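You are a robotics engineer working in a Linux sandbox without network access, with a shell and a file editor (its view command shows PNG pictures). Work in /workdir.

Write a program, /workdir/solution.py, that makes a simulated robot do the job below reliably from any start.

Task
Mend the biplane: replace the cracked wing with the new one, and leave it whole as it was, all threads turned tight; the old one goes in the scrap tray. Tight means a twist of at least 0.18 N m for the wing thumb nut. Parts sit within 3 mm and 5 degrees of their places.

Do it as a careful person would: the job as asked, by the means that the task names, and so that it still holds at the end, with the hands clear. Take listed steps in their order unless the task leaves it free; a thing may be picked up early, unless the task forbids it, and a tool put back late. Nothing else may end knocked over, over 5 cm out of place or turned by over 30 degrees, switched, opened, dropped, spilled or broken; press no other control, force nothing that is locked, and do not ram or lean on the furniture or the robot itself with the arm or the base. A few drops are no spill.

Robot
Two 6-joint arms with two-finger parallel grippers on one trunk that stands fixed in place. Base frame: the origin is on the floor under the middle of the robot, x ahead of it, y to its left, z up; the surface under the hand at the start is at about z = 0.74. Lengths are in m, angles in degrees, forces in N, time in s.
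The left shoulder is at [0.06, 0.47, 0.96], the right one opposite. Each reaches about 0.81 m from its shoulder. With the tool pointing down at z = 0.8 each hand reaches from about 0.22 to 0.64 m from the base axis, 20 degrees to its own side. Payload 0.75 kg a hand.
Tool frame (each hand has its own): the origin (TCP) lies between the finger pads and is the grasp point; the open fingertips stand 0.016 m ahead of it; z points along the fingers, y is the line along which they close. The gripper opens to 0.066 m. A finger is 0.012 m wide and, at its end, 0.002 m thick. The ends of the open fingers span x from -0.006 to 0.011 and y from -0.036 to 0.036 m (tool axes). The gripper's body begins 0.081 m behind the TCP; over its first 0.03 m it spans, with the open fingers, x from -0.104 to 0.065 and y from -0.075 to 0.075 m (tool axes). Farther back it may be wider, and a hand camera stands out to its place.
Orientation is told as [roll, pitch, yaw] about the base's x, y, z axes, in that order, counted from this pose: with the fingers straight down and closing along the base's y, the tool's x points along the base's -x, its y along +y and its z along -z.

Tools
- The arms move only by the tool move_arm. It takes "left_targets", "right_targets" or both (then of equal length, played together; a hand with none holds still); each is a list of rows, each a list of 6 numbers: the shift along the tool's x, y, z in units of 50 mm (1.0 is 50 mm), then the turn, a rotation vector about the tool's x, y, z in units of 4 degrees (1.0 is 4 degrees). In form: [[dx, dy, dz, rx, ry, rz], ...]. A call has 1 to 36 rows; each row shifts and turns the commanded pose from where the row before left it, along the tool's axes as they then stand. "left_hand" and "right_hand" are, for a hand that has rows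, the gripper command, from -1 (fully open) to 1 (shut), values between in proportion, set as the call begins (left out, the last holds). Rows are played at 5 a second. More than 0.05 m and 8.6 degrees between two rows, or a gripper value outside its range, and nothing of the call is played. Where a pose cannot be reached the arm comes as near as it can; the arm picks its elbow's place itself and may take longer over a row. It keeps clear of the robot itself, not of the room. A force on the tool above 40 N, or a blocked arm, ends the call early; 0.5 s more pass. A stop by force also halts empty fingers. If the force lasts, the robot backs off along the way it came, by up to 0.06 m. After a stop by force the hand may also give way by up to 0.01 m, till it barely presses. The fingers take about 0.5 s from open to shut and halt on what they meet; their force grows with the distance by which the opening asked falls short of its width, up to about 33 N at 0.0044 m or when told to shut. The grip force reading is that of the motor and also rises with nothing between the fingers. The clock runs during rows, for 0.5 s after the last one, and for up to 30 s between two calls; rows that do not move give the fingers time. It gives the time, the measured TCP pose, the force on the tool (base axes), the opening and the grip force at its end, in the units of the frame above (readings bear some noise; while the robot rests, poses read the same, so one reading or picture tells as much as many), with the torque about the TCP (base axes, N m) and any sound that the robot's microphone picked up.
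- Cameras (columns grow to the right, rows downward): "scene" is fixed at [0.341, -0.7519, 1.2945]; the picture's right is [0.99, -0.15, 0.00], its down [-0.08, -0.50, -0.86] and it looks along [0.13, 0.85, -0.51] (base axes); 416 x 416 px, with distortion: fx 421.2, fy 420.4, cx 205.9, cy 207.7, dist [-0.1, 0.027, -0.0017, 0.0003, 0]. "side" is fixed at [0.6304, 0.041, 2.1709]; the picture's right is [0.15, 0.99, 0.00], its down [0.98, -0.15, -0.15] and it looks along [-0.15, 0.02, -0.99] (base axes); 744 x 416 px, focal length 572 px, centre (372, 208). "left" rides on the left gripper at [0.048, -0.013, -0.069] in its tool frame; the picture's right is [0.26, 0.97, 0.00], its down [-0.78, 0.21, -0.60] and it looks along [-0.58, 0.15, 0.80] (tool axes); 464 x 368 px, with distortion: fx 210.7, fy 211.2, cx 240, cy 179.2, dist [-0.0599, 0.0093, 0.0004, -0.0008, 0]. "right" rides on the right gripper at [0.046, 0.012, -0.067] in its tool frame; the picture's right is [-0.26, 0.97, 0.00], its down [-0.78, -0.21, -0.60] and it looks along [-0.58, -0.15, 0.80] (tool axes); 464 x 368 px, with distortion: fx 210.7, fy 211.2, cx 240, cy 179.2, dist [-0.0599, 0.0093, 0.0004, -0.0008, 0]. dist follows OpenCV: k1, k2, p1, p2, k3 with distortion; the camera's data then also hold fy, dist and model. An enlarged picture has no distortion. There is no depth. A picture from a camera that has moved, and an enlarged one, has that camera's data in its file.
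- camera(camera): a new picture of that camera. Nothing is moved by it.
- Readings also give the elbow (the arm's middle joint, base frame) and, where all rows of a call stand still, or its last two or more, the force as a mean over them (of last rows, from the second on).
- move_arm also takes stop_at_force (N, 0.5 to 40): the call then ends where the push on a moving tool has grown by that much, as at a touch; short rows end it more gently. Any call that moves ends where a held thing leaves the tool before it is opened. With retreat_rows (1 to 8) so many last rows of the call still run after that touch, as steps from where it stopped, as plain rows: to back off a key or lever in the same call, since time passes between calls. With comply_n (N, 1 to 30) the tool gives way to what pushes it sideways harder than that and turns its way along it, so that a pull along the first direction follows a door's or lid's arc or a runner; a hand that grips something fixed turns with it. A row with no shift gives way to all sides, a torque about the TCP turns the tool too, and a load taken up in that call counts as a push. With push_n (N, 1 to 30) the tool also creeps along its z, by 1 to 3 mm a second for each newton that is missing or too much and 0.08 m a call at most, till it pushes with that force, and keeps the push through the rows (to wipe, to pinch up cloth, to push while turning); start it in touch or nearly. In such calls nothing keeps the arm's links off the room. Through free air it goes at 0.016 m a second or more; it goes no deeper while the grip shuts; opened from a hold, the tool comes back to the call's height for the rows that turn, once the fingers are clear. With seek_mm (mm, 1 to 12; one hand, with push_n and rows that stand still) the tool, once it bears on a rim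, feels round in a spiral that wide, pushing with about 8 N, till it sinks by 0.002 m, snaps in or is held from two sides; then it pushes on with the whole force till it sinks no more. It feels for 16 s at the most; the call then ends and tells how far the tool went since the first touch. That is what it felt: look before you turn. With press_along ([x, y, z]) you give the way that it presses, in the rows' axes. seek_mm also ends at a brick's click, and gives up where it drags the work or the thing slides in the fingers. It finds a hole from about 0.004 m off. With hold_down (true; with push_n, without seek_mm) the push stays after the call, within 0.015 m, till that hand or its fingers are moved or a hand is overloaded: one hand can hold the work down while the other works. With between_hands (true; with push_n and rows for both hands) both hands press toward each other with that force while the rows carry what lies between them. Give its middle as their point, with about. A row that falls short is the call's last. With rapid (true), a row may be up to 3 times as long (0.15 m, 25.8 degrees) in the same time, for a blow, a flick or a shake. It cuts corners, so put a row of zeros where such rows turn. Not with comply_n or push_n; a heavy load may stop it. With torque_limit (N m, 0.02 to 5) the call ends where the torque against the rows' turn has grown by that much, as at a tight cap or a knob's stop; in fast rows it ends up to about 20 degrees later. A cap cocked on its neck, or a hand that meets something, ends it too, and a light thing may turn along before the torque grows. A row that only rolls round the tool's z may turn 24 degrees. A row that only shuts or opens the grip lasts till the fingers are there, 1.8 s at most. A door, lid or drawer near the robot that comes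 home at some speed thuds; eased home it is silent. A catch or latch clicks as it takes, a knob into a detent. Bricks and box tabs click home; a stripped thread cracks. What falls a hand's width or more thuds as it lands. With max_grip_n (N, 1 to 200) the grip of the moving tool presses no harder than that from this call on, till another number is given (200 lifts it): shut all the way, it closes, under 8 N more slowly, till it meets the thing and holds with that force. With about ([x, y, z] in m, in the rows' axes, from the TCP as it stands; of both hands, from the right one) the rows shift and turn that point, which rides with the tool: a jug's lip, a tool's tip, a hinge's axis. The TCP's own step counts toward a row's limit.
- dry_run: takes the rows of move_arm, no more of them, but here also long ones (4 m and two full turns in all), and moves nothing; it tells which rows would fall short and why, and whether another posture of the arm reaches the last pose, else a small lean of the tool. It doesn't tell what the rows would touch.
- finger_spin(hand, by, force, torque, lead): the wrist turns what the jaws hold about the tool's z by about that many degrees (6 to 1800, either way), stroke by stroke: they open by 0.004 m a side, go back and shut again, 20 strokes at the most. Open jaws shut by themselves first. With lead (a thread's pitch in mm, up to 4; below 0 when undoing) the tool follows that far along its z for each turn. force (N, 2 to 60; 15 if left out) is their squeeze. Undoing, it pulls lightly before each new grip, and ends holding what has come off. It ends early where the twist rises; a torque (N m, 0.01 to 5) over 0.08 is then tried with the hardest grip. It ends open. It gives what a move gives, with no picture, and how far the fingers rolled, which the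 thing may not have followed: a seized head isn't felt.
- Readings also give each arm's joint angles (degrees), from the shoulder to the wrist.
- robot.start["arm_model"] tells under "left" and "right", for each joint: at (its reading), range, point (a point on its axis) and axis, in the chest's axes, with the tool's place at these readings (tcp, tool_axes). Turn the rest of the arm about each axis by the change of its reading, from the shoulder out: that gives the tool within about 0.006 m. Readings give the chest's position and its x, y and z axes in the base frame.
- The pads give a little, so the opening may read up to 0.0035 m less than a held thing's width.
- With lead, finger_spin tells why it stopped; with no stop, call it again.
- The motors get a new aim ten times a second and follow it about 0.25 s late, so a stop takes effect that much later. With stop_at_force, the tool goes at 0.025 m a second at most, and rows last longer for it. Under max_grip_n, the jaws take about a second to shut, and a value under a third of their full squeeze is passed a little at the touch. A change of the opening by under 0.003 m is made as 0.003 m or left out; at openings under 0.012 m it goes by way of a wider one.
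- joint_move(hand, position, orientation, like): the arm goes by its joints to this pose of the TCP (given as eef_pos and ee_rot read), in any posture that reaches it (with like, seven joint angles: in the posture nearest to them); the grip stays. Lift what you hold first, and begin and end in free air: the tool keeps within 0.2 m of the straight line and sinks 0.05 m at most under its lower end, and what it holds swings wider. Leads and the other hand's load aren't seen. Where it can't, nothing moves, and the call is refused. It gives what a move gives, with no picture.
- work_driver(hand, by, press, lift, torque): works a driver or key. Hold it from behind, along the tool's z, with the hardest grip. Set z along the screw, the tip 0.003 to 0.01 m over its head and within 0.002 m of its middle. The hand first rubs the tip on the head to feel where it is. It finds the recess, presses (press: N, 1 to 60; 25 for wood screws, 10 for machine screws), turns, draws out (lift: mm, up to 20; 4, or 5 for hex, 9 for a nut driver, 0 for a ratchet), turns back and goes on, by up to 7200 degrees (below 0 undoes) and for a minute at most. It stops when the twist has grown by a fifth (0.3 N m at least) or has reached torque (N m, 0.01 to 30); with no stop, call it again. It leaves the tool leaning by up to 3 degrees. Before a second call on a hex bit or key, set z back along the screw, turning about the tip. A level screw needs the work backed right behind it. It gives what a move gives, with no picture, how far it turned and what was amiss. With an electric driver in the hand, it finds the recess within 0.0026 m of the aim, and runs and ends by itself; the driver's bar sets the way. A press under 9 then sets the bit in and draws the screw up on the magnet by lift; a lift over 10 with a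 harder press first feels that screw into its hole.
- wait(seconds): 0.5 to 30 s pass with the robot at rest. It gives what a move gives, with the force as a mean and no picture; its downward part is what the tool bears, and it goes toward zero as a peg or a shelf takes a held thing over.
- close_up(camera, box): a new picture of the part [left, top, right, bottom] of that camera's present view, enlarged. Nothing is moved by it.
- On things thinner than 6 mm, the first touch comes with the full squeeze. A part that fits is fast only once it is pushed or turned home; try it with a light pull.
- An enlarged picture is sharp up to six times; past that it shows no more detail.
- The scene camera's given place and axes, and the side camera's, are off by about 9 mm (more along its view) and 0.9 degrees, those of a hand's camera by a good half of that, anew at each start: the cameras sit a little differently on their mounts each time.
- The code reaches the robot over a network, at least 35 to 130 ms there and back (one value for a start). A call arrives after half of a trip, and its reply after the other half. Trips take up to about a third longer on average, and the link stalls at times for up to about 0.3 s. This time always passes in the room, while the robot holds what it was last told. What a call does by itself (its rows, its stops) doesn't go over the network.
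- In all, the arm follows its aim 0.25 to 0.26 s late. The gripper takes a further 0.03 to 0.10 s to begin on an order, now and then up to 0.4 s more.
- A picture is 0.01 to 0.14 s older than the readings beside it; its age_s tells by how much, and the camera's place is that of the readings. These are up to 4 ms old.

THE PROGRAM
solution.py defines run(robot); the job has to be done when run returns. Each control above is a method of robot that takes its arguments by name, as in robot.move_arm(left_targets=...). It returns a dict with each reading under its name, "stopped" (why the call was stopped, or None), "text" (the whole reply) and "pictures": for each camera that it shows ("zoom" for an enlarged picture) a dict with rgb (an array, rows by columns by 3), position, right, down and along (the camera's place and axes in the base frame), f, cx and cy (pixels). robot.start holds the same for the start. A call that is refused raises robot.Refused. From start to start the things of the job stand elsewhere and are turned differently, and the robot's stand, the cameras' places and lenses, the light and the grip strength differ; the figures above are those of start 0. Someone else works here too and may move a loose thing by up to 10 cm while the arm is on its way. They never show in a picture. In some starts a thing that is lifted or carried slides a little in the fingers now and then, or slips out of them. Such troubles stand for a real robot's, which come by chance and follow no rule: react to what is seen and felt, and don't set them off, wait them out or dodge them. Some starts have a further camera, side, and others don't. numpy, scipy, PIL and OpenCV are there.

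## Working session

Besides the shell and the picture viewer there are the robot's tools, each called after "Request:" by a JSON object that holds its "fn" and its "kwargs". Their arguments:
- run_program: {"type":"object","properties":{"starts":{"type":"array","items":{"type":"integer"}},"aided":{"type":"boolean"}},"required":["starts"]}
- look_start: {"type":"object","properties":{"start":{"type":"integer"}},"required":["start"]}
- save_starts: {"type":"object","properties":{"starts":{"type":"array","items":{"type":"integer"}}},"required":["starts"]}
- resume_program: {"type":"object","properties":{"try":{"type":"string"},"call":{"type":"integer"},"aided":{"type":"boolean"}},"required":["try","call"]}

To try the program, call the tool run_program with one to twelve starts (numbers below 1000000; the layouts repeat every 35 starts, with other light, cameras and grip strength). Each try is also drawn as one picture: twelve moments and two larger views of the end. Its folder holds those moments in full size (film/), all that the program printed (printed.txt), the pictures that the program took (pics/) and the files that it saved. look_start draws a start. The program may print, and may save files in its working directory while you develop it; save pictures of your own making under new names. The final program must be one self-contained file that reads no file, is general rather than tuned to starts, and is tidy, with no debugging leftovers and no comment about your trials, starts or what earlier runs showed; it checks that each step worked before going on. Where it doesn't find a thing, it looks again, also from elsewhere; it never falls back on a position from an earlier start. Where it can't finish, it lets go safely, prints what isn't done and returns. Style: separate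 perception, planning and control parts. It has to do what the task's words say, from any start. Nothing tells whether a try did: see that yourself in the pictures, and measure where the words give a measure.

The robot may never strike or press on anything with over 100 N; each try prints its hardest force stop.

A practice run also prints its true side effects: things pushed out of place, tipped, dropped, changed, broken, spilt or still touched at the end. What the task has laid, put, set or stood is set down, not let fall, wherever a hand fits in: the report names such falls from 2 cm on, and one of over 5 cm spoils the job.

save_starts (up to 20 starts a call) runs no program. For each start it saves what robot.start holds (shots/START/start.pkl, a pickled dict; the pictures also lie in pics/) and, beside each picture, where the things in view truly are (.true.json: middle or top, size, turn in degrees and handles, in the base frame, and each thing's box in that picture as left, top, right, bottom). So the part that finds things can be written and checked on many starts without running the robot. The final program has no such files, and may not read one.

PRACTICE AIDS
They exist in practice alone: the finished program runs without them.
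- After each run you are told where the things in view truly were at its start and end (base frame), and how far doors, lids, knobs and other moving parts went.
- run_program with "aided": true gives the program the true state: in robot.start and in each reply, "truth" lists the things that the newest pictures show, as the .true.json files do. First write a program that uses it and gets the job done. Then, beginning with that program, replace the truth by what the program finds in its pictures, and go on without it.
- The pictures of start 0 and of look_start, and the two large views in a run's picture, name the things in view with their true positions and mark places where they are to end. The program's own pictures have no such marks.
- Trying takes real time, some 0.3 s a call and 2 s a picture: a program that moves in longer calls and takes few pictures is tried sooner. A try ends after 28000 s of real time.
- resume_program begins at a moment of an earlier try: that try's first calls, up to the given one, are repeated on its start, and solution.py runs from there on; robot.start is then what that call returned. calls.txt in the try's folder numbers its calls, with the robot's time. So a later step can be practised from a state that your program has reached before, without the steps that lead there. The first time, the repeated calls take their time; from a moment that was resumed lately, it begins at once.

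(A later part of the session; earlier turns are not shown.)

```bash
cd /workdir && cat src/f_eyes.py src/g_fallen.py
```

```text
# =============================================================================
# Perception: finding the things in snapshots
# =============================================================================

FREE_SPREAD = [0.02] * 3 + [0.08] * 3
HELD_SPREAD = [0.004, 0.002, 0.004, 0.015, 0.03, 0.1]


class Eyes:
    """Keeps the map in step with what the hands' cameras show."""

    def __init__(self, kit, world):
        self.kit, self.world = kit, world

    def screen(self, shot, but=()):
        """Mark what the hand and the known things hide in a snapshot."""
        others = [apply(self.world.seen_in(shot, thing), solid)
                  for thing in self.world.known if thing not in but for solid in thing.shape.solids]
        shot.view.screen_off(shot.own_solids() + others)

    def fit_near(self, shot, shape, guess, radius):
        """The fit of a shape that lies within `radius` of a guess."""
        if radius > 5 * MM:
            step = max(radius / 8, 2 * MM)
            guess = search_edges(shot.view, shape, guess, grid(radius, step, (-2 * step, 0, 2 * step)), np.arange(-8, 9, 2), step)
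        guess = search_edges(shot.view, shape, guess, grid(3 * MM, MM), shape.fine_yaws(), 1.5 * MM)
        return fit_edges(shot.view, shape, guess, FREE_SPREAD, reaches=(6, 4, 2.5, 2, 2))

    def take_in(self, shot, thing, fit):
        if thing.shape.symmetry < 90:
            self.world.loosen(thing, 0.0, thing.shape.symmetry)
        if self.world.update(shot, thing, fit, most_surprise=25):
            return True
        self.world.loosen(thing.carrier or thing, 0.02, 10.0)
        self.world.loosen(thing, 0.0, 2.0)
        return self.world.update(shot, thing, fit, most_surprise=60)

    def sight(self, shot, thing):
        """Measure a thing that is about where the map has it; tells whether it was there, and lies as it did."""
        self.screen(shot, but=[thing])
        guess = self.world.seen_in(shot, thing)
        if len(shown_edges(shot.view, thing.shape, guess)) < 30:
            return False
        for radius in (0.0, 0.016):
            fit = self.fit_near(shot, thing.shape, guess, radius)
            if fit.good:
                return self.take_in(shot, thing, fit)
        trace("no sight", thing.name, fit.matched, round(fit.share, 2))  #DEV
        return False

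    def rise_of(self, shot, thing):
        """How far a thing is above its level; None if too little of it shows."""
        self.screen(shot, but=[thing])
        fit = self.fit_near(shot, thing.shape, self.world.seen_in(shot, thing), 0.0)
        trace("rise of", thing.name, fit.matched, ((shot.camera() @ fit.placed)[2, 3] - thing.level) * 1000)  #DEV
        return (shot.camera() @ fit.placed)[2, 3] - thing.level if fit.matched >= 30 else None

    def top_wing(self):
        wings = [wing for wing in self.kit.wings if wing.carrier]
        return wings[-1] if wings else None

    def sight_plane(self, shot):
        nut = self.kit.nut
        free_nut = nut if nut.carrier and nut is not shot.load else None
        return any([self.sight(shot, thing) for thing in (self.top_wing(), self.kit.plane, free_nut) if thing])

    def sight_any(self, shot, thing):
        """Measure a thing; a mounted part goes by the plane."""
        if thing is self.kit.plane or thing.carrier:
            return self.sight_plane(shot)
        return self.sight(shot, thing)

    def sight_load(self, shot):
        """Measure how the held part sits in the fingers; tells whether that could be seen."""
        hand, view = shot.hand, shot.view
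        shape, prior = hand.load.shape, inverse(hand.mount) @ hand.load_pose
        view.screen_off(shot.fingers)
        slides = np.array([(x, 0, z) for x in np.arange(-10, 10.5, 1.25) for z in np.arange(-6, 6.5, 1.5)]) * MM
        for shifts, pitches in ((np.zeros((1, 3)), [0]), (slides, [0, 4, -4, 8, -8, 14, -14])):
            for pitch in pitches:
                tipped = prior @ turn("y", pitch)
                guess = search_edges(view, shape, tipped, shifts, shape.fine_yaws(), 1.5 * MM)
                fit = fit_edges(view, shape, guess, HELD_SPREAD, tipped, reaches=(6, 4, 2.5, 2, 2))
                if fit.good:
                    trace("load", hand.load.name, fit.matched, round(fit.share, 2), to_vector(inverse(prior) @ fit.placed) * S6)  #DEV
                    hand.load_pose = shot.load_pose = hand.mount @ fit.placed
                    return True
        trace("no load sight", hand.load.name, fit.matched, round(fit.share, 2))  #DEV
        return False

    def group(self, thing):
        """The loose thing that this is or is mounted on, all that moves with it, and what marks it from afar."""
        root = thing.carrier or thing
        if root is self.kit.plane:
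            return root, [root] + self.kit.mounted(), self.top_wing() or root
        return root, [root], root

    def guesses(self, shots, thing):
        """The places of a level thing that its colour suggests, the likeliest first."""
        _, group, mark = self.group(thing)
        found = []
        for shot in shots:
            self.screen(shot, but=group)
            found += find_patches(shot.chart(mark.level + mark.shape.patch_height), mark.shape)
        return [flat(x, y, mark.level, yaw) for _, x, y, yaw in sorted(found, reverse=True)]

    def best_fit(self, shot, shape, place, radius):
        """The fit of a shape near a pose, either way round."""
        flips = (0, 180) if shape.symmetry == 360 else (0,)
        starts = [inverse(shot.camera()) @ place @ turn("z", flip) for flip in flips]
        return max((self.fit_near(shot, shape, start, radius) for start in starts), key=lambda fit: fit.share)

    def is_another(self, place, mark):
        """Whether something of the same colour is known to be at this very place."""
        others = [thing for thing in self.world.known if thing is not mark and thing.shape.paint == mark.shape.paint]
        return any(norm(self.world.place(thing)[:3, 3] - place[:3, 3]) < 6 * MM for thing in others if thing is not self.kit.plane)

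    def locate(self, shot, thing):
        """Find a level thing anywhere in a snapshot and enter it in the map; tells whether it was found."""
        root, group, mark = self.group(thing)
        before, was_known = self.world.place(root), root in self.world.known
        for guess in self.guesses([shot], thing):
            self.screen(shot, but=group)
            fit = self.best_fit(shot, mark.shape, guess, 0.016)
            place = shot.camera() @ fit.placed
            trace("guess", mark.name, guess[:3, 3] * 1000, fit.matched, round(fit.share, 2))  #DEV
            if not fit.good or self.is_another(place, mark):
                continue
            if mark is not root:
                place = self.facing(shot, fit.placed) @ inverse(self.world.offset(mark))
            self.world.put(root, place, 0.1, 30.0)
            fit.placed = fit.placed @ turn("z", nearest_turn(self.world.seen_in(shot, mark), fit.placed, mark.shape.symmetry))
            if self.world.update(shot, mark, fit, most_surprise=60):
                return True
            self.world.put(root, before)
            if not was_known:
                self.world.forget(root)
        return False

    def on_stud(self, place):
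        """Whether a part with this pose has the stud through its hole."""
        return norm(place[:2, 3] - self.world.place(self.kit.plane)[:2, 3]) < 6 * MM

    def enter_if_level(self, shots, part, guess):
        """Enter a part near a guess if it lies level and the right way up, loose or on the stud; tells whether it does."""
        if guess[2, 2] < 0.9:
            return False
        places = []
        for shot in shots:
            self.screen(shot)
            fit = self.best_fit(shot, part.shape, flat(*guess[:3, 3], yaw_of(guess)), 6 * MM)
            places += [shot.camera() @ fit.placed] * bool(fit.good)
        if not places:
            return False
        place = places[0] @ turn("z", nearest_turn(self.world.place(part), places[0], part.shape.symmetry))
        on_stud, plane = self.on_stud(place), self.world.place(self.kit.plane)
        levels = [floor + part.height for floor in part.floors if floor < TRAY_RIM]
        levels = [part.seat] + [part.gate] * (part is self.kit.nut) if on_stud else levels
        height, tilt = np.median([(other[2, 3], tilt_of(other)) for other in places], 0)
        level = min(levels, key=lambda z: abs(z - height))
        trace("level?", part.name, len(places), place[:3, 3] * 1000, round(height * 1000, 1), round(tilt, 1), "on stud", on_stud)  #DEV
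        if tilt > (4.0 if part in self.kit.wings else 10.0) or abs(level - height) > (3.5 * MM if on_stud else 5 * MM):
            return False
        part.level, part.carrier = level, self.kit.plane if on_stud else None
        if on_stud:
            self.world.put(part, turn("z", yaw_of(inverse(plane) @ place)), 0.3 * MM, 5.0)
        else:
            self.world.put(part, place, 0.005, 5.0)
        return True

    def facing(self, shot, wing):
        """The pose of a mounted wing, turned so that its y points to the plane's tail."""
        plane, drop = self.kit.plane, shift(z=self.kit.plane.level - self.top_wing().level)
        shot.view.screen_off(shot.own_solids() + [apply(wing, solid) for solid in self.top_wing().shape.solids])
        options = [wing @ turn("z", flip) for flip in (0, 180)]
        fits = [self.fit_near(shot, plane.shape, option @ drop, 0.0) for option in options]
        trace("facing", [(f.matched, round(f.share, 2)) for f in fits])  #DEV
        return shot.camera() @ options[int(np.argmax([fit.matched * (fit.share + 0.1) for fit in fits]))]

    def table_heights(self, shots):
        for shot in shots:
            self.screen(shot)
        return chart_heights([shot.chart(TABLE) for shot in shots])


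def nearest_turn(wanted, actual, symmetry):
    """The multiple of `symmetry` by which to turn a pose about its z so that it comes nearest to another."""
    twist = yaw_of(inverse(actual) @ wanted)
    return twist - wrap(twist, symmetry)


# =============================================================================
# Perception: a part that may lie any way up, by its paint in several snapshots
# =============================================================================

RESTING = Rotation.create_group("O").as_matrix()
HALO = 1.4


def paint_evidence(shot, part, world):
    """For each pixel: 1 for the part's paint that no known thing accounts for, -1 for no such paint, 0 if in doubt."""
    view, labels = shot.view, classify(shot.view, darkest=0.25)
    painted = labels == PAINTS[part.shape.paint]
    solids = {thing: [apply(world.seen_in(shot, thing), solid) for solid in thing.shape.solids] for thing in world.known}
    alike = view.covered_by([solids[thing][0] for thing in solids if thing.shape.paint == part.shape.paint])
    evidence = np.where(painted, ~alike, -1.0 * ~view.covered_by(sum(solids.values(), [])))
    if isinstance(part.shape, Nut) and (alike & painted).sum() > 200:
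        hue, saturation, _ = tones(view)
        brassy = saturation - hue > np.median((saturation - hue)[alike & painted]) + 0.06
        evidence[alike & painted] = np.where(morph(brassy & painted, cv2.MORPH_OPEN, 3), 1.0, -0.3)[alike & painted]
    paper = morph(morph(labels == PALE, cv2.MORPH_OPEN, 3), cv2.MORPH_CLOSE, 0.15 * view.focal[0])
    evidence[paper & painted | view.covered_by(shot.own_solids())] = 0.0
    return cv2.GaussianBlur(evidence.astype(np.float32), (0, 0), 0.7)


class Traces:
    """The traces of a part in some snapshots, and the search for the pose that they bear out."""

    def __init__(self, part, world, shots=()):
        self.part, self.world, self.skin, self.views = part, world, part.shape.skin, []
        self.random = np.random.default_rng(0)
        paint = self.skin[self.skin[:, 6] > 0]
        self.middle = np.average(paint[:, :3], 0, paint[:, 6])
        spread = np.var(paint[:, :3], 0)
        self.radii = np.sqrt(spread.sum() - spread)
        for shot in shots:
            self.add(shot)

    def add(self, shot, weight=1.0):
        self.views.append((shot.view, shot.camera(), paint_evidence(shot, self.part, self.world), weight))

    def sample(self, poses, views, skin, scale=1.0):
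        """For each pose and each sample of the skin in each view: the area that it takes up, and the evidence there."""
        areas, values = [], []
        for view, camera, evidence, weight in views:
            placed = (inverse(camera) @ poses).astype(np.float32)
            turned = placed[:, :3, :3].swapaxes(1, 2)
            points = (self.middle + scale * (skin[:, :3] - self.middle)).astype(np.float32) @ turned + placed[:, None, :3, 3]
            facing = np.maximum(-((skin[:, 3:6].astype(np.float32) @ turned) * points).sum(-1), 0.0)
            areas.append(weight * scale ** 2 * skin[:, 6] * facing / np.linalg.norm(points, axis=-1))
            values.append(evidence[view.indices(view.project(points))])
        return np.hstack(areas), np.hstack(values)

    def scores(self, poses, views, stride=1):
        """The paint that each pose covers, less the bare ground that it covers and the paint just round it."""
        paint = self.skin[self.skin[:, 6] > 0][::stride]
        areas, values = self.sample(poses, views, self.skin[::stride])
        halo_areas, halo_values = self.sample(poses, views, paint[::2], HALO)
        beyond = 2 * (halo_areas * np.maximum(halo_values, 0)).sum(1) - (np.maximum(areas, 0) * np.maximum(values, 0)).sum(1)
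        sunk = np.maximum(TABLE - 4 * MM - (poses[:, 2, :3] @ paint[:, :3].T).min(1) - poses[:, 2, 3], 0.0)
        return stride * ((areas * values).sum(1) - 0.7 * beyond - abs(areas).sum(1) * sunk / 0.02)

    def match(self, place):
        """How much of the part's outline is borne out at a pose, from 0 to 1."""
        areas, values = self.sample(place[None], self.views, self.skin[self.skin[:, 6] > 0])
        return self.scores(place[None], self.views)[0] / ((areas * (0.3 + 0.7 * abs(values))).sum() + 1e-9)

    def seeds(self, count):
        """Poses, level or not, that put some point of the part on some patch of its paint."""
        points = []
        for view, camera, evidence, _ in self.views:
            _, patches, sizes, _ = cv2.connectedComponentsWithStats(morph(evidence > 0.5, cv2.MORPH_OPEN, 2).astype(np.uint8))
            rays = view.rays()[patches > 0] @ camera[:3, :3].T
            if len(rays):
                chances = sizes[patches[patches > 0], cv2.CC_STAT_AREA] ** -0.5
                rays = self.random.choice(rays, count // len(self.views), p=chances / chances.sum())
                drops = camera[2, 3] - TABLE - 0.14 * self.random.random(len(rays)) ** 2
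                points += list((camera[:3, 3] - rays * (drops / np.minimum(rays[:, 2], -0.05))[:, None])[rays[:, 2] < -0.35])
        count = len(points)
        yaws = Rotation.from_rotvec(np.outer(self.random.uniform(-np.pi, np.pi, count), (0, 0, 1)))
        slants = Rotation.from_rotvec(self.random.normal(size=(count, 3)) * self.random.choice([0.0, 0.3], (count, 1)))
        poses = np.tile(np.eye(4), (count, 1, 1))
        poses[:, :3, :3] = (slants * yaws).as_matrix() @ self.random.choice(RESTING, count)
        anchors = (self.middle + self.random.choice(self.skin[:, :3], count)) / 2
        poses[:, :3, 3] = np.array(points) - np.einsum("nij,nj->ni", poses[:, :3, :3], anchors)
        return poses

    def climb(self, poses, views, steps, stride=1, budget=300):
        """Better the poses by chance steps of these sizes; gives each one's last pose and score."""
        poses, scores = poses.copy(), self.scores(poses, views, stride)
        tries = max(budget // len(poses), 4)
        for step in steps:
            moves = self.random.normal(size=(len(poses) * tries, 6)) * step * (self.random.random((len(poses) * tries, 6)) < 0.6)
            motions = np.tile(np.eye(4), (len(moves), 1, 1))
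            motions[:, :3, :3] = Rotation.from_rotvec(moves[:, 3:] / self.radii).as_matrix()
            motions[:, :3, 3] = moves[:, :3] + self.middle - motions[:, :3, :3] @ self.middle
            trials = (poses.repeat(tries, 0) @ motions).reshape(len(poses), tries, 4, 4)
            results = self.scores(trials.reshape(-1, 4, 4), views, stride).reshape(len(poses), tries)
            better = results.max(1) > scores
            poses[better], scores[better] = trials[better, results.argmax(1)[better]], results.max(1)[better]
        return poses, scores

    def guesses(self):
        """The likeliest poses of the part, each at another place."""
        if not any((evidence > 0.5).sum() > 20 for _, _, evidence, _ in self.views):
            return []
        poses = self.seeds(8000)
        scores, size = self.scores(poses, self.views, 5), self.radii.max()
        for count, steps in ((150, [0.3 * size] * 5), (40, [0.15 * size] * 6), (12, np.geomspace(0.1 * size, MM, 10))):
            poses, scores = self.climb(poses[np.argsort(-scores)[:count]], self.views, steps, 3)
        found = []
        for place in poses[np.argsort(-scores)]:
            if all(norm(apply(place, self.middle) - apply(other, self.middle)) > 0.05 for other in found):
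                found.append(place)
        return found

    def turned(self, place, rotations):
        return np.array([place @ shift(*self.middle) @ pose(rotation) @ shift(*-self.middle) for rotation in rotations])

    def polish(self, place):
        """The best pose close to this one."""
        poses, scores = self.climb(np.array([place] * 3), self.views, np.geomspace(2 * MM, 0.3 * MM, 10), budget=120)
        return poses[np.argmax(scores)]

    def refine(self, place):
        """The best pose near a guess, whichever way up; each view has its own say on that, as their errors differ."""
        poses, scores = self.climb(self.turned(place, RESTING), self.views, np.geomspace(0.2 * self.radii.max(), MM, 10), 3)
        best = self.polish(poses[np.argmax(scores)])
        poses = np.array([self.polish(option) for option in self.turned(best, [np.eye(3), TOOL_DOWN])])
        votes = sum(self.climb(poses, [view], [0.7 * MM] * 4, budget=60)[1] for view in self.views)
        trace("refine", self.part.name, votes / votes.max(), [round(float(self.match(p)), 2) for p in poses])  #DEV
        best = poses[np.argmax(votes)]
        return self.turned(best, [TOOL_DOWN])[0] if self.part.shape.reversible and best[2, 2] < 0 else best
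```

```bash
cd /workdir && cat src/h_arm.py src/i_hand.py
```

```text
# =============================================================================
# Control: kinematics and motion of one hand
# =============================================================================

JOINTS = [0, 1, 3, 4, 5, 6]
STRAIGHT_ELBOW = np.radians(14.0)


class Kinematics:
    """Forward and inverse kinematics of one arm, from the model that the robot gives."""

    def __init__(self, start, side):
        model = start["arm_model"][side]
        chest = pose(orthonormal(np.array(start["chest axes"], float).T), start["chest position"])
        self.at = np.radians(model["at"])[JOINTS]
        self.limits = np.radians(model["range"])[JOINTS]
        self.points = apply(chest, np.array(model["point"])[JOINTS])
        axes = np.array(model["axis"])[JOINTS] @ chest[:3, :3].T
        self.axes = axes / np.linalg.norm(axes, axis=1)[:, None]
        self.tool = chest @ pose(orthonormal(np.array(model["tool_axes"]).T), model["tcp"])
        self.shoulder = self.points[1]
        self.roll_sign = np.sign(self.axes[5] @ self.tool[:3, 2])
        self.hand_length = norm(self.tool[:3, 3] - self.points[4])

    def forward(self, joints, with_jacobian=False):
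        chain, axes, points = np.eye(4), [], []
        for axis, point, angle in zip(self.axes, self.points, joints - self.at):
            axes.append(chain[:3, :3] @ axis)
            points.append(apply(chain, point))
            rotation = cv2.Rodrigues(axis * angle)[0]
            chain = chain @ pose(rotation, point - rotation @ point)
        tool = chain @ self.tool
        if not with_jacobian:
            return tool
        return tool, np.vstack([np.cross(axes, tool[:3, 3] - np.array(points)).T, np.transpose(axes)])

    def inverse(self, goal, seed):
        joints = np.array(seed, float)
        for _ in range(40):
            tool, jacobian = self.forward(joints, True)
            error = difference(goal, tool)
            if abs(error).max() < 2e-6:
                break
            step = np.linalg.solve(jacobian.T @ jacobian + 1e-6 * np.eye(6), jacobian.T @ error)
            joints += step * min(1.0, 0.4 / abs(step).max())
            joints[2] = max(joints[2], STRAIGHT_ELBOW)
        return joints

    def posture(self, goal):
        """The elbow-up joint angles for a pose, with the wrist bent its usual way."""
        wrist = goal[:3, 3] - self.hand_length * goal[:3, 2] - self.shoulder
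        base = np.arctan2(wrist[1], wrist[0]) * np.sign(self.axes[0, 2])
        seed = np.r_[base, np.radians([25.0, 80.0, 0.0, 75.0, 0.0])]
        tool = self.forward(seed)
        seed[5] = np.radians(yaw_of(inverse(tool) @ goal)) * self.roll_sign
        joints = self.inverse(goal, seed)
        joints[3:] = wrap(joints[3:], 2 * np.pi)
        if joints[4] < 0:
            joints[3:] = wrap(joints[3:] * (1, -1, 1) + (np.pi, 0, np.pi), 2 * np.pi)
        return self.inverse(goal, joints)

    def allows(self, joints, margin=0.0):
        slack = np.radians(1.0 + margin)
        inside = (joints > self.limits[:, 0] + slack).all() and (joints < self.limits[:, 1] - slack).all()
        return bool(inside and joints[2] > STRAIGHT_ELBOW + 4 * slack)


class Setback(Exception):
    """A step did not work."""


class Lost(Setback):
    """A thing is not where it was last seen."""

    def __init__(self, thing, last_place, why="is not where it was last seen"):
        super().__init__(f"the {thing.name} {why}")
        self.thing, self.last_place = thing, last_place


class Dropped(Lost):
    """A part has left the fingers, and it is not known how it lies."""

    def __init__(self, part, last_place, why="slipped out of the fingers"):
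        super().__init__(part, last_place, why)


class Link:
    """The connection to the robot; keeps the newest readings."""

    def __init__(self, robot):
        self.robot, self.start, self.readings = robot, robot.start, robot.start

    def call(self, name, **arguments):
        try:
            reply = getattr(self.robot, name)(**arguments)
        except self.robot.Refused as refusal:
            raise Setback(f"the robot refused {name}: {refusal}")
        if "left_eef_pos" in reply:
            self.readings = reply
        return reply

    def picture(self, camera, box=None):
        if box is None:
            return View(self.call("camera", camera=camera)["pictures"][camera])
        return View(self.call("close_up", camera=camera, box=[int(side) for side in box])["pictures"]["zoom"])


MOST_ROWS, ROW_SHIFT, ROW_TURN = 36, 0.049, np.radians(8.5)
ROW_UNITS = np.array([0.05] * 3 + [np.radians(4.0)] * 3)
STILL = np.zeros(6)
OPEN = 0.066
HOVER = 5.5 * MM

# How far each joint trails its aim: by friction when it turns, and under the arm's weight.
FRICTION = np.radians([0.1, 0.8, 0.43, 0.13, 0.17, 0.16])
SAG_SHOULDER, SAG_ELBOW = np.radians([-0.76, -0.62, -0.27]), np.radians([0.0, -0.48, 0.0])
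JOINT_STIFFNESS, WRIST_STIFFNESS = 220.0, 0.175  # N m a radian, N m a degree
TAP = np.array([0.0025, 0.0025, 0.006])


class Hand:
    """Moves one tool to true poses, through the errors of its readings and the friction of its joints."""

    def __init__(self, link, world, side):
        self.link, self.world, self.side = link, world, side
        self.arm = Kinematics(link.start, side)
        self.sign = np.sign(self.arm.shoulder[1])
        self.load, self.load_pose, self.load_width = None, None, 0.0
        self._joints = (None, None)
        self.aim = self.command(self.joints())
        view = View(link.start["pictures"][side])
        self.mount = find_mount(view, self.reading("width"), inverse(self.read_pose()) @ view.given)

    def reading(self, name):
        return self.link.readings[f"{self.side}_{name}"]

    def read_pose(self):
        rotation = Rotation.from_euler("xyz", self.reading("ee_rot"), degrees=True).as_matrix()
        return pose(rotation @ TOOL_DOWN, self.reading("eef_pos"))

    def joints(self):
        if self._joints[0] is not self.link.readings:
            seed = np.radians(self.reading("joint angles"))[JOINTS]
            self._joints = (self.link.readings, self.arm.inverse(self.read_pose(), seed))
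        return self._joints[1]

    def pose(self, errors=None, joints=None):
        """Where the tool truly is, as far as is known."""
        errors = self.world.arm_errors(self.side) if errors is None else errors
        joints = self.joints() if joints is None else joints
        return self.arm.forward(joints + errors[:6]) @ from_vector(errors[6:])

    def wrist_roll(self, goal=None):
        """How far the wrist is rolled about the tool's z, now or at a pose."""
        joints = self.joints() if goal is None else self.joints_for(goal)
        return float(np.degrees(joints[5]) * self.arm.roll_sign)

    def miss(self, goal):
        return difference(goal, self.pose())

    def joints_for(self, goal):
        """The joint readings at which the tool truly has this pose."""
        errors = self.world.arm_errors(self.side)
        return self.arm.posture(goal @ inverse(from_vector(errors[6:]))) - errors[:6]

    def reaches(self, goal, margin=0.0):
        joints = self.joints_for(goal)
        return norm(difference(goal, self.pose(joints=joints))) < 1e-3 and self.arm.allows(joints, margin)

    def radius(self, point):
        return norm((point - self.arm.shoulder)[:2])

    def outward(self, point):
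        """The level direction from the shoulder to a point."""
        return turn("z", bearing(point - self.arm.shoulder))[:3, 0]

    def aside(self, distance):
        """The sideways shift of the tool after which its camera sees past a load to what was under it."""
        return shift(y=-distance * np.sign(self.mount[1, 3]))

    def within_reach(self, goal):
        """The pose, drawn toward the shoulder as far as it takes to reach it."""
        for distance in np.arange(0.0, 0.3, 0.01):
            nearer = shift(*-distance * self.outward(goal[:3, 3])) @ goal
            if self.reaches(nearer, margin=0.5):
                return nearer
        return goal

    def follow(self, aims):
        """Take the aim through these poses; tells whether it got to the last."""
        rows, last = [], self.aim
        for aim in aims:
            start, step = last, to_vector(inverse(last) @ aim)
            parts = int(max(norm(step[:3]) / ROW_SHIFT, norm(step[3:]) / ROW_TURN)) + 1
            for k in range(1, parts + 1):
                following = start @ from_vector(step * k / parts)
                rows.append(to_vector(inverse(last) @ following))
                last = following
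        return self.play(rows)

    def play(self, rows, **options):
        """Play rows of shifts and rotation vectors; tells whether they ran to their end."""
        for first in range(0, len(rows), MOST_ROWS):
            batch = np.array(rows[first:first + MOST_ROWS])
            reply = self.link.call("move_arm", **{f"{self.side}_targets": (batch / ROW_UNITS).tolist()}, **options)
            for row in batch:
                self.aim = self.aim @ from_vector(row)
            cut_short = bool(reply["stopped"]) or "out of reach" in reply["text"]
            if cut_short:
                trace("CUT", extra(reply))  #DEV
                self.aim = self.command(self.joints()) @ turn("z", self.twist() / WRIST_STIFFNESS * bool(self.load))
            if self.load and self.reading("width") < max(self.load_width - 8 * MM, 1.5 * MM):
                part, self.load = self.load, None
                raise Dropped(part, self.pose() @ self.load_pose)
            if cut_short:
                return False
        return True

    def command(self, joints, directions=0.0):
        """The aim that brings the joints to these angles when they turn in these directions."""
        levers = np.sin(np.cumsum(joints[[1, 2, 4]]))
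        sag = np.array([0, SAG_SHOULDER @ levers, SAG_ELBOW @ levers, 0, 0, 0])
        return self.arm.forward(joints + sag + FRICTION * directions)

    def correct_aim(self, shortfall):
        """The arm's own aim wanders from the sum of the rows; take it to lag by these joint angles."""
        self.aim = self.arm.forward(self.arm.inverse(self.aim, self.joints()) - shortfall)

    def path(self, target, step):
        """Joint angles along a straight line of the tool."""
        start = self.joints()
        ends = [self.arm.forward(joints)[:3, 3] for joints in (start, target)]
        turns = [self.arm.forward(start + (target - start) * t) for t in np.linspace(0, 1, 5)]
        angle = sum(norm(difference(a, b)[3:]) for a, b in zip(turns, turns[1:]))
        count = int(max(norm(ends[1] - ends[0]) / step, angle / np.radians(7.5))) + 1
        path = []
        for t in np.arange(count + 1) / count:
            blend = start + (target - start) * t
            path.append(self.arm.inverse(pose(self.arm.forward(blend)[:3, :3], ends[0] * (1 - t) + ends[1] * t), blend))
        return path

    def glide(self, goal, step, learning):
        """Go straight to a pose, putting this share of what it misses down to the aim; tells whether it got near."""
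        if not self.reaches(goal):
            raise Setback(f"the {self.side} hand does not reach {goal[:3, 3].round(3)}")
        path = self.path(self.joints_for(goal), step)
        directions = [np.clip((b - a) * (len(path) - 1) / np.radians(0.15), -1, 1) for a, b in zip(path, path[1:])]
        aims = [self.command(joints, way) for joints, way in zip(path[1:], directions)]
        arrived = self.follow(aims + [aims[-1], self.command(path[-1])]) and norm(self.miss(goal)[:3]) < 0.02
        trace("move", self.side, goal[:3, 3] * 1000, self.miss(goal) * S6, self.reading("ft_force"))  #DEV
        if arrived:
            self.correct_aim(learning * abs(directions[-1]) * np.clip(path[-1] - self.joints(), -0.03, 0.03))
        return arrived

    def move(self, goal, step=0.03, learning=0.3):
        """Go to a pose through free air."""
        if not self.glide(goal, step, learning):
            raise Setback(f"the {self.side} hand was held up on its way")

    def ease(self, goal, step=0.005):
        """Go slowly toward a pose, as far as what the tool or its load meets will let it."""
        self.glide(goal, step, learning=0.0)

    def rise(self, height):
        if self.pose()[2, 3] < height - 0.01:
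            self.move(self.within_reach(at_height(self.pose(), height)))

    def travel(self, goal, height):
        """Go to a pose, or as near as the arm reaches, by way of this height unless it is close by."""
        way = self.miss(goal)
        if norm(way[:2]) + 0.1 * norm(way[3:]) > 0.025:
            self.rise(height)
            if goal[2, 3] < height - 0.01:
                self.move(self.within_reach(at_height(goal, height)), step=0.045)
        self.move(self.within_reach(goal))

    def servo(self, goal, tolerance, rise=MM, twist=1.0, tries=12, point=(0.0, 0.0, 0.0)):
        """Tap the arm through its joints' friction till this point of the tool is where it belongs.

        The tool's pose comes from the function `goal`. Tells whether it got there.
        """
        axes = turn("z", bearing(self.pose()[:3, 3] - self.arm.shoulder))[:3, :3]
        limits = np.array([tolerance, tolerance, rise])
        strength, before, moves = np.ones(3), None, 0
        for count in range(tries + 3):
            error = (apply(goal(), point) - apply(self.pose(), point)) @ axes
            twisted = moves < 3 and abs(self.miss(goal())[3:]).max() > np.radians(twist)
            off = abs(error) > limits
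            far = (abs(error) > limits + 2 * MM).any()
            if count >= tries + 2 * far or not (off.any() or twisted):
                break
            if twisted or far:
                self.move(goal(), learning=0.5)
                before, moves = None, moves + 1
                continue
            if before is not None:
                progress = np.where(abs(before) > limits, 1 - error / (before + 1e-9), 1.0)
                strength *= np.where(progress < 0.3, 1.25, np.where(progress > 1.5, 0.75, 1.0))
                self.aim = shift(*(axes @ (-0.3 * error * (progress < 0.3)))) @ self.aim
            tap = off * np.sign(error) * np.minimum((TAP + 0.5 * abs(error)) * strength, 3 * TAP)
            centre = shift(*(axes @ (off * error))) @ self.command(self.joints())
            self.follow([shift(*(axes @ tap)) @ centre, centre])
            before = error
        trace("servo FAILED" if off.any() else "servo", count, moves, error * 1000, np.degrees(self.miss(goal())[3:]))  #DEV
        return not off.any()

    def before_dip(self, goal):
        """A pose, as near the present height as is safe, from which a dip ends at the goal."""
        depth = np.clip(self.pose()[2, 3] - goal[2, 3], HOVER - MM, HOVER + MM)
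        joints = self.joints_for(goal)
        joints[1] += depth / self.arm.forward(joints, True)[1][2, 1]
        return self.pose(joints=joints)

    def dip(self, depth):
        """Sink by the shoulder alone, which keeps the tool from straying sideways; it gives way to what it meets."""
        joints = self.joints()
        shoulder = np.eye(6)[1]
        angle = -depth / self.arm.forward(joints, True)[1][2, 1]
        aims = [self.command(joints + shoulder * angle * t, shoulder * np.sign(angle)) for t in (0.0, 0.25, 0.5, 0.75, 1.0, 1.0)]
        self.follow(aims)

    def press(self, joints, force):
        """Lean straight down with about this force, from the posture of these joint angles; the wrist keeps its roll."""
        per_newton = -self.arm.forward(joints, True)[1][2] * (0, 1, 1, 0, 0, 0) / JOINT_STIFFNESS
        end = self.arm.inverse(self.command(joints), joints) + force * per_newton
        for _ in range(2):
            start = self.arm.inverse(self.aim, self.joints())
            end[5] = start[5]
            self.follow([self.arm.forward(start + (end - start) * t) for t in (1 / 3, 2 / 3, 1)])
            lacking = force - self.push()
            if abs(lacking) < 4.5:
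                return
            trace("PRESS", force, self.push(), self.reading("ft_force"))  #DEV
            self.correct_aim(0.6 * lacking * per_newton)

    def push(self):
        """How hard the tool presses down, less the shoulder's friction, which also reads as an outward force."""
        force = np.array(self.reading("ft_force"))
        return force[2] - 0.3 * force @ self.outward(self.pose()[:3, 3])

    def roll(self, degrees, rate=23.5, **options):
        """Turn the tool about its own axis, by `rate` degrees a row; tells whether it turned all the way."""
        count = int(abs(degrees) / rate) + 1
        return self.play([[0, 0, 0, 0, 0, np.radians(degrees / count)]] * count, **options)

    def twist(self):
        """The torque with which the wrist rolls the tool, by its motor."""
        return -float(np.dot(self.reading("torque"), self.read_pose()[:3, 2]))

    def grip(self, part, place, width=None):
        """Shut the fingers on a part that has this pose."""
        self.load_width = width or part.width
        self.set_grip(0.0)
        if abs(self.reading("width") - self.load_width) > 4 * MM:
            self.set_grip(min(self.load_width + 0.024, OPEN))
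            raise Setback(f"the fingers did not close on the {part.name}")
        self.load, self.load_pose = part, inverse(self.pose()) @ place

    def let_go(self, width=OPEN):
        self.load = None
        self.set_grip(width)

    def set_grip(self, width):
        self.play([STILL], **{f"{self.side}_hand": float(np.clip(1 - 2 * width / OPEN, -1, 1))})
```

```bash
cd /workdir && cat src/j_plan.py src/k_regrasp.py src/l_scout.py
```

```text
# =============================================================================
# Planning: grasps, and room on the table
# =============================================================================

FINGERTIP = 16 * MM
TRANSIT = TABLE + 0.19
EASY_REACH = 0.548


def lattice(x, y, z):
    """Points, in metres, that cover a level rectangle given in millimetres."""
    xs, ys = (np.linspace(low, high, int((high - low) / 20) + 2) for low, high in (x, y))
    return np.array([(a, b, z) for a in xs for b in ys]) * MM


def underside(part):
    corners = np.vstack(part.shape.solids) / MM
    return lattice(*zip(corners.min(0)[:2], corners.max(0)[:2]), corners[:, 2].min())


FINGERTIPS = lattice((-6, 11), (-38, 38), 16)
HAND_POINTS = np.vstack([FINGERTIPS, lattice((-25, 20), (-62, 62), -8), lattice((-104, 70), (-75, 75), -58)])


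def grasp(part, flip=0.0, lean=0.0, depth=None):
    """The tool's pose in a part's frame, with the fingertips kept off what it lies on."""
    floor = max([z for z in part.floors if z < part.level - part.height + 2 * MM], default=TABLE)
    depth = min(depth or part.depth, part.level - floor - MM) - 6 * MM * abs(np.sin(np.radians(lean)))
    return turn("z", flip) @ down(part.aside, 0, -depth, 0, lean) @ shift(z=-FINGERTIP)


def turns_of(shape):
    return np.arange(0.0, 360.0, min(shape.symmetry, 180.0))


class Room:
    """What stands on the table, and the spots that are kept for parts."""

    LEVELS = np.array([0.0, 0.031, 0.05, 0.12])

    def __init__(self, world):
        self.world, self.heights, self.spots = world, {}, {}

    @staticmethod
    def mark(heights, corners):
        cells = np.rint((corners[:, :2] - CELLS[0, 0]) / CELL).astype(np.int32)
        covered = np.zeros(heights.shape, np.uint8)
        cv2.fillConvexPoly(covered, cv2.convexHull(np.ascontiguousarray(cells[:, ::-1])), 1)
        np.maximum(heights, covered * (corners[:, 2].max() - TABLE), out=heights)

    def distances(self, hand, but, on_bare_table=False):
        """For each level, how far each cell is from anything that stands higher, as this hand has seen the table."""
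        heights = self.heights[hand] * (on_bare_table | (self.heights[hand] > self.LEVELS[-1]))
        places = {thing: self.world.place(thing) for thing in self.world.known}
        for thing, place in list(places.items()) + list(self.spots.items()) * on_bare_table:
            if thing not in but:
                for solid in thing.shape.solids:
                    self.mark(heights, apply(place, solid))
                if on_bare_table and isinstance(thing, Part) and not thing.carrier:
                    self.mark(heights, apply(place, lattice((-45, 45), (-45, 45), 0)))
        return CELL * np.array([cv2.distanceTransform((heights <= level).astype(np.uint8), cv2.DIST_L2, 5) for level in self.LEVELS])

    def clearance(self, distances, points):
        cells = np.clip(np.rint((points[..., :2] - CELLS[0, 0]) / CELL).astype(int), 0, np.array(CELLS.shape[:2]) - 1)
        levels = np.maximum(np.searchsorted(self.LEVELS, points[..., 2] - TABLE - 5 * MM) - 1, 0)
        return distances[levels, cells[..., 0], cells[..., 1]].min(-1)

    def comfort(self, hand, tool, distances, lift=0.0):
        """How well a hand can work at this pose, and rise from it; the more the better."""
        if not (hand.reaches(tool, margin=1.0) and hand.reaches(shift(z=lift) @ tool, margin=0.5)):
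            return -np.inf
        roll = abs(hand.wrist_roll(tool))
        stretch = hand.radius(tool[:3, 3] - hand.arm.hand_length * tool[:3, 2])
        room = min(self.clearance(distances, apply(tool, HAND_POINTS)), 0.02)
        return 10 * room - 3 * max(stretch - 0.52, 0) - 0.001 * max(roll - 90, 0) - 0.02 * max(roll - 160, 0)

    def best_tool(self, hand, tools, but, lift=0.0):
        distances = self.distances(hand, but)
        scores = [self.comfort(hand, tool, distances, lift) for tool in tools]
        if max(scores) == -np.inf:
            raise Setback(f"the {hand.side} hand does not reach {tools[0][:3, 3].round(3)}")
        return int(np.argmax(scores))

    def choose_grasp(self, hand, part, seats):
        """The grasp that suits where the part is, and one of the poses that it is to have on the stud."""
        place = self.world.place(part)
        distances = self.distances(hand, [thing for thing in self.world.known if thing is part or thing.carrier or thing is part.carrier])
        lift = TRANSIT - part.seat
        for leans in ((0,), (12, -12, 24, -24)):
            options = [grasp(part, flip, lean) for flip in turns_of(part.shape) for lean in leans]
            scores = [self.comfort(hand, place @ option, distances, lift if part.carrier else 0.025)
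                      + max([self.comfort(hand, seat @ option, distances, lift) for seat in seats], default=0.0)
                      for option in options]
            if max(scores) > -np.inf:
                return options[int(np.argmax(scores))]
        raise Setback(f"the {part.name} is out of reach")

    def free_spot(self, hand, part, lying, hold, near, pull=0.02):
        """A pose of a part on the table, shifted and turned from `lying`, with room for it and for the hand."""
        distances = self.distances(hand, [part], on_bare_table=True)
        cells = CELLS[::2, ::2].reshape(-1, 2)
        cells = cells[distances[0, ::2, ::2].ravel() > 0.02]
        offsets = cells - hand.arm.shoulder[:2]
        radii, bearings = np.linalg.norm(offsets, axis=1), np.degrees(np.arctan2(offsets[:, 1], offsets[:, 0]))
        costs = 0.1 * np.maximum(abs(radii - 0.41) - 0.08, 0) + pull * np.linalg.norm(cells - near[:2], axis=1)
        body = apply(lying, np.vstack([underside(part), *part.shape.solids, apply(hold, HAND_POINTS)]))
        options = []
        for yaw in np.arange(-180, 180, 15):
            usable = np.flatnonzero((abs(radii - 0.41) < 0.13) & (abs(wrap(yaw - bearings)) < 95))
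            gaps = self.clearance(distances, apply(turn("z", yaw), body) + np.pad(cells[usable], ((0, 0), (0, 1)))[:, None])
            scores = np.where(gaps > 0.01, np.minimum(gaps, 0.04) - costs[usable], -np.inf)
            options += [(scores[k], yaw, *cells[usable[k]]) for k in np.argsort(-scores)[:40:8] if scores[k] > -np.inf]
        for _, yaw, x, y in sorted(options, reverse=True):
            spot = flat(x, y, 0.0, yaw) @ lying
            if hand.reaches(spot @ hold, margin=2.0) and hand.reaches(at_height(spot @ hold, TRANSIT), margin=1.0):
                trace("spot", part.name, spot[:3, 3] * 1000, yaw, round(_, 3))  #DEV
                return spot
        return None

    def reserve(self, hand, part, near):
        """Keep a spot on which to set a part down."""
        spot = self.free_spot(hand, part, shift(z=TABLE + part.height), grasp(part), near)
        if spot is None:
            raise Setback(f"there is no room on the table for the {part.name}")
        self.spots[part] = spot


# =============================================================================
# Planning: how to grip a fallen part so that it can be set down more upright
# =============================================================================

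PINCH_PLAY = 0.02
TILTS = np.array([(turn("y", lean) @ turn("x", side))[:3, :3] @ TOOL_DOWN
                  for lean in np.arange(-56, 45, 4) for side in np.arange(-60, 61, 7.5)])


def hand_outline(opening):
    """Points of the fingers at an opening, of the camera and of the gripper's body; and the room that each needs."""
    points = [(x, side * (opening / MM / 2 + y), 16 - back)
              for back in (0, 6, 12, 19, 26, 34, 42, 52, 64, 78) for side in (1, -1) for y in (0, 2.5 + 0.45 * back)
              for x in np.linspace(-2 - 0.36 * back, 8.5 + 0.2 * back, 2 + back // 12)]
    points = np.vstack([np.array(points) * MM, lattice((40, 68), (-35, 35), -54), lattice((-104, 65), (-75, 75), -81)])
    return points, 0.5 * MM + 0.07 * (FINGERTIP - points[:, 2])


def gaps_to(solids, points):
    """About how far each point is from the nearest of some convex solids."""
    gaps = np.full(points.shape[:-1], 0.05)
    for solid in solids:
        near = ((points > solid.min(0) - 0.01) & (points < solid.max(0) + 0.01)).all(-1)
        faces = ConvexHull(solid).equations
        gaps[near] = np.minimum(gaps[near], (points[near] @ faces[:, :3].T + faces[:, 3]).max(-1, initial=-1.0))
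    return gaps


def pinch_poses(point, direction):
    """The tool's poses in a part's frame that close the fingers on a point along a direction, and their depths."""
    across = np.cross(direction, np.eye(3)[np.argmin(np.abs(direction))])
    return [(pose(np.c_[across * side, np.multiply(direction, side), np.cross(across, direction)], np.array(point) * MM)
             @ turn("y", angle) @ shift(x=-3 * MM, z=depth - FINGERTIP), depth)
            for side in (1, -1) for angle in np.arange(0, 360, 5) for depth in np.array([1.5, 4, 8, 13]) * MM]


def tilts_on_table(part, holds, width):
    """For each grasp and each of the tool's tilts, how far from upright the part touches the table before the hand does."""
    points, margins = hand_outline(width + PINCH_PLAY)
    ups = holds[:, :3, :3] @ TILTS[:, 2].T
    part_low = (np.vstack(part.shape.solids) @ ups).min(1) - np.einsum("ni,nik->nk", holds[:, :3, 3], ups)
    hand_low = (points @ TILTS[:, 2].T - margins[:, None]).min(0)
    upright = abs(ups[:, 2]) if part.shape.reversible else ups[:, 2]
    tilts = np.degrees(np.arccos(np.clip(upright, -1, 1))) + 0.08 * np.degrees(np.arccos(-TILTS[:, 2, 2]))
    return np.where(hand_low > part_low, tilts, np.inf)


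class Regrasp:
    """Chooses grasps that are clear of everything known, and poses in which to let go."""

    def __init__(self, room):
        self.room, self.world = room, room.world

    def solids(self, but=None):
        return [apply(self.world.place(thing), solid) for thing in self.world.known if thing is not but for solid in thing.shape.solids]

    def clearances(self, hand, tools, opening, solids):
        """How much room to spare the hand has at each of these poses; below zero where it would touch something."""
        outline, margins = hand_outline(opening)
        points = outline @ tools[:, :3, :3].swapaxes(1, 2) + tools[:, None, :3, 3]
        to_tall_things = self.room.clearance(self.room.distances(hand, self.world.known), points) - CELL
        gaps = np.minimum((gaps_to(solids, points) - margins).min(1), to_tall_things)
        return np.where((points[..., 2] - margins).min(1) > TABLE, gaps, -1.0)

    def grasps(self, hand, part, place):
        """The grasps within reach of a part at this pose, the most promising first: pose in its frame, and width."""
        others, own = self.solids(), [apply(place, solid) for solid in part.shape.solids]
        middle, options = np.vstack(part.shape.solids).mean(0), []
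        for point, direction, width in part.shape.pinches:
            holds, depths = map(np.array, zip(*pinch_poses(point, direction)))
            leans = np.degrees(np.arccos(np.clip(-(place @ holds)[:, 2, 2], -1, 1)))
            holds, depths, leans, opening = holds[leans < 56], depths[leans < 56], leans[leans < 56], width * MM + PINCH_PLAY
            if len(holds):
                gaps = np.minimum(self.clearances(hand, place @ holds, opening, others + own),
                                  self.clearances(hand, place @ holds @ shift(z=-0.04), opening, others))
                scores = (1500 * np.minimum(gaps, 5 * MM) + 1000 * np.minimum(depths, 8 * MM) - 0.1 * leans
                          - 150 * norm(np.array(point) * MM - middle) - tilts_on_table(part, holds, width * MM).min(1))
                options += [(score, hold, width * MM) for score, hold in zip(scores[gaps > 0], holds[gaps > 0]) if score > -np.inf]
        for score, hold, width in sorted(options, key=lambda option: -option[0])[:400]:
            if all(hand.reaches(tool, margin=1.5) for tool in (place @ hold, at_height(place @ hold @ shift(z=-0.05), TRANSIT))):
                trace("regrasp", len(options), round(score, 1), "width", width, "at", apply(hold, (0.003, 0, 0.016)) * 1000, "lean", round(tilt_of(place @ hold)))  #DEV
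                yield hold, width

    def landing(self, hand, near, pull):
        """The pose of the tool at which the held part touches a free spot, as nearly upright as may be."""
        part, hold = hand.load, inverse(hand.load_pose)
        tilts = tilts_on_table(part, hold[None], hand.load_width)[0]
        for k in np.argsort(tilts)[:12]:
            lying = pose(TILTS[k]) @ hand.load_pose
            lying = shift(z=TABLE - apply(lying, np.vstack(part.shape.solids))[:, 2].min()) @ lying
            spot = self.room.free_spot(hand, part, lying, hold, near, pull) if tilts[k] < np.inf else None
            if spot is not None:
                trace("landing", round(np.degrees(np.arccos(spot[2, 2]))), "lean", round(tilt_of(spot @ hold)))  #DEV
                return spot @ hold
        raise Setback(f"there is no room on the table for the {part.name}")


# =============================================================================
# Control: looking round
# =============================================================================

LOOKOUT = TABLE + 0.33


class Scout:
    """Takes the hands' cameras to where they show what is looked for."""

    def __init__(self, hands, eyes):
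        self.hands, self.eyes, self.world = hands, eyes, eyes.world

    def nearer_hand(self, place):
        return min(self.hands, key=lambda hand: hand.radius(place[:3, 3]))

    def lookout(self, hand, ahead, inward, lean):
        x, y, _ = hand.arm.shoulder
        return down(x + ahead, y - hand.sign * inward, LOOKOUT, 0.0, lean)

    def rest(self, hand):
        goal = self.lookout(hand, 0.24, 0.0, 0.0)
        if norm(hand.miss(goal)[:3]) > 0.03:
            hand.travel(goal, LOOKOUT)

    def clear_for(self, hand):
        for other in self.hands:
            if other is not hand:
                self.rest(other)

    def tour(self, hand):
        """Snapshots of the hand's half of the table."""
        self.clear_for(hand)
        shots = []
        for view in ((0.22, 0.37, 8), (0.25, 0.37, -22), (0.25, 0.0, -22), (0.22, 0.0, 8)):
            hand.travel(self.lookout(hand, *view), LOOKOUT)
            shots.append(Snapshot(hand))
        return shots

    def look_over(self, hand, place, roll=0.0):
        """A snapshot of a place from above; a hand that holds something looks past it."""
        self.clear_for(hand)
        x, y, z = place[:3, 3]
        height = LOOKOUT if hand.load else np.clip(z + 0.2, TRANSIT + 0.02, LOOKOUT)
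        over = down(x, y, height, bearing(hand.outward(place[:3, 3])) + roll)
        hand.travel(over @ hand.aside(0.2 if hand.load else 0.0), height)
        return Snapshot(hand)

    def search(self, thing, shots):
        """Look closely at each place where the snapshots suggest the thing; tells whether it was found."""
        tried = []
        for guess in self.eyes.guesses(shots, thing):
            if len(tried) < 4 and all(norm(guess[:2, 3] - place[:2, 3]) > 0.06 for place in tried):
                tried.append(guess)
                looker = self.nearer_hand(guess)
                if any(self.eyes.locate(self.look_over(looker, guess, roll), thing) for roll in (0.0, 50.0 * looker.sign)):
                    return True
        return False

    def find(self, thing, last_place, hand):
        """Find the plane or the tray anew: round its last place first, then all over the table."""
        if any(self.eyes.locate(self.look_over(hand, last_place, roll), thing) for roll in (0.0, 70.0, -70.0)):
            return
        if not any(self.search(thing, self.tour(looker)) for looker in sorted(self.hands, key=lambda other: other is not hand)):
            raise Setback(f"the {thing.name} is nowhere to be seen")

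    def confirm(self, hand, thing):
        """Measure a thing from above."""
        place = self.world.place(thing)
        if not any(self.eyes.sight_any(self.look_over(hand, place, roll), thing) for roll in (0.0, -40.0 * hand.sign)):
            raise Lost(thing, place)

    def glance(self, hand, thing):
        """Measure what the hand holds, and a thing if enough of it shows; gives the snapshot if it did."""
        shot = Snapshot(hand)
        if hand.load:
            self.eyes.sight_load(shot)
        return shot if self.eyes.sight_any(shot, thing) else None

    def check(self, hand, thing):
        """Measure a thing that has to show from where the hand is."""
        shot = self.glance(hand, thing)
        if not shot:
            raise Lost(thing, self.world.place(thing))
        return shot
```

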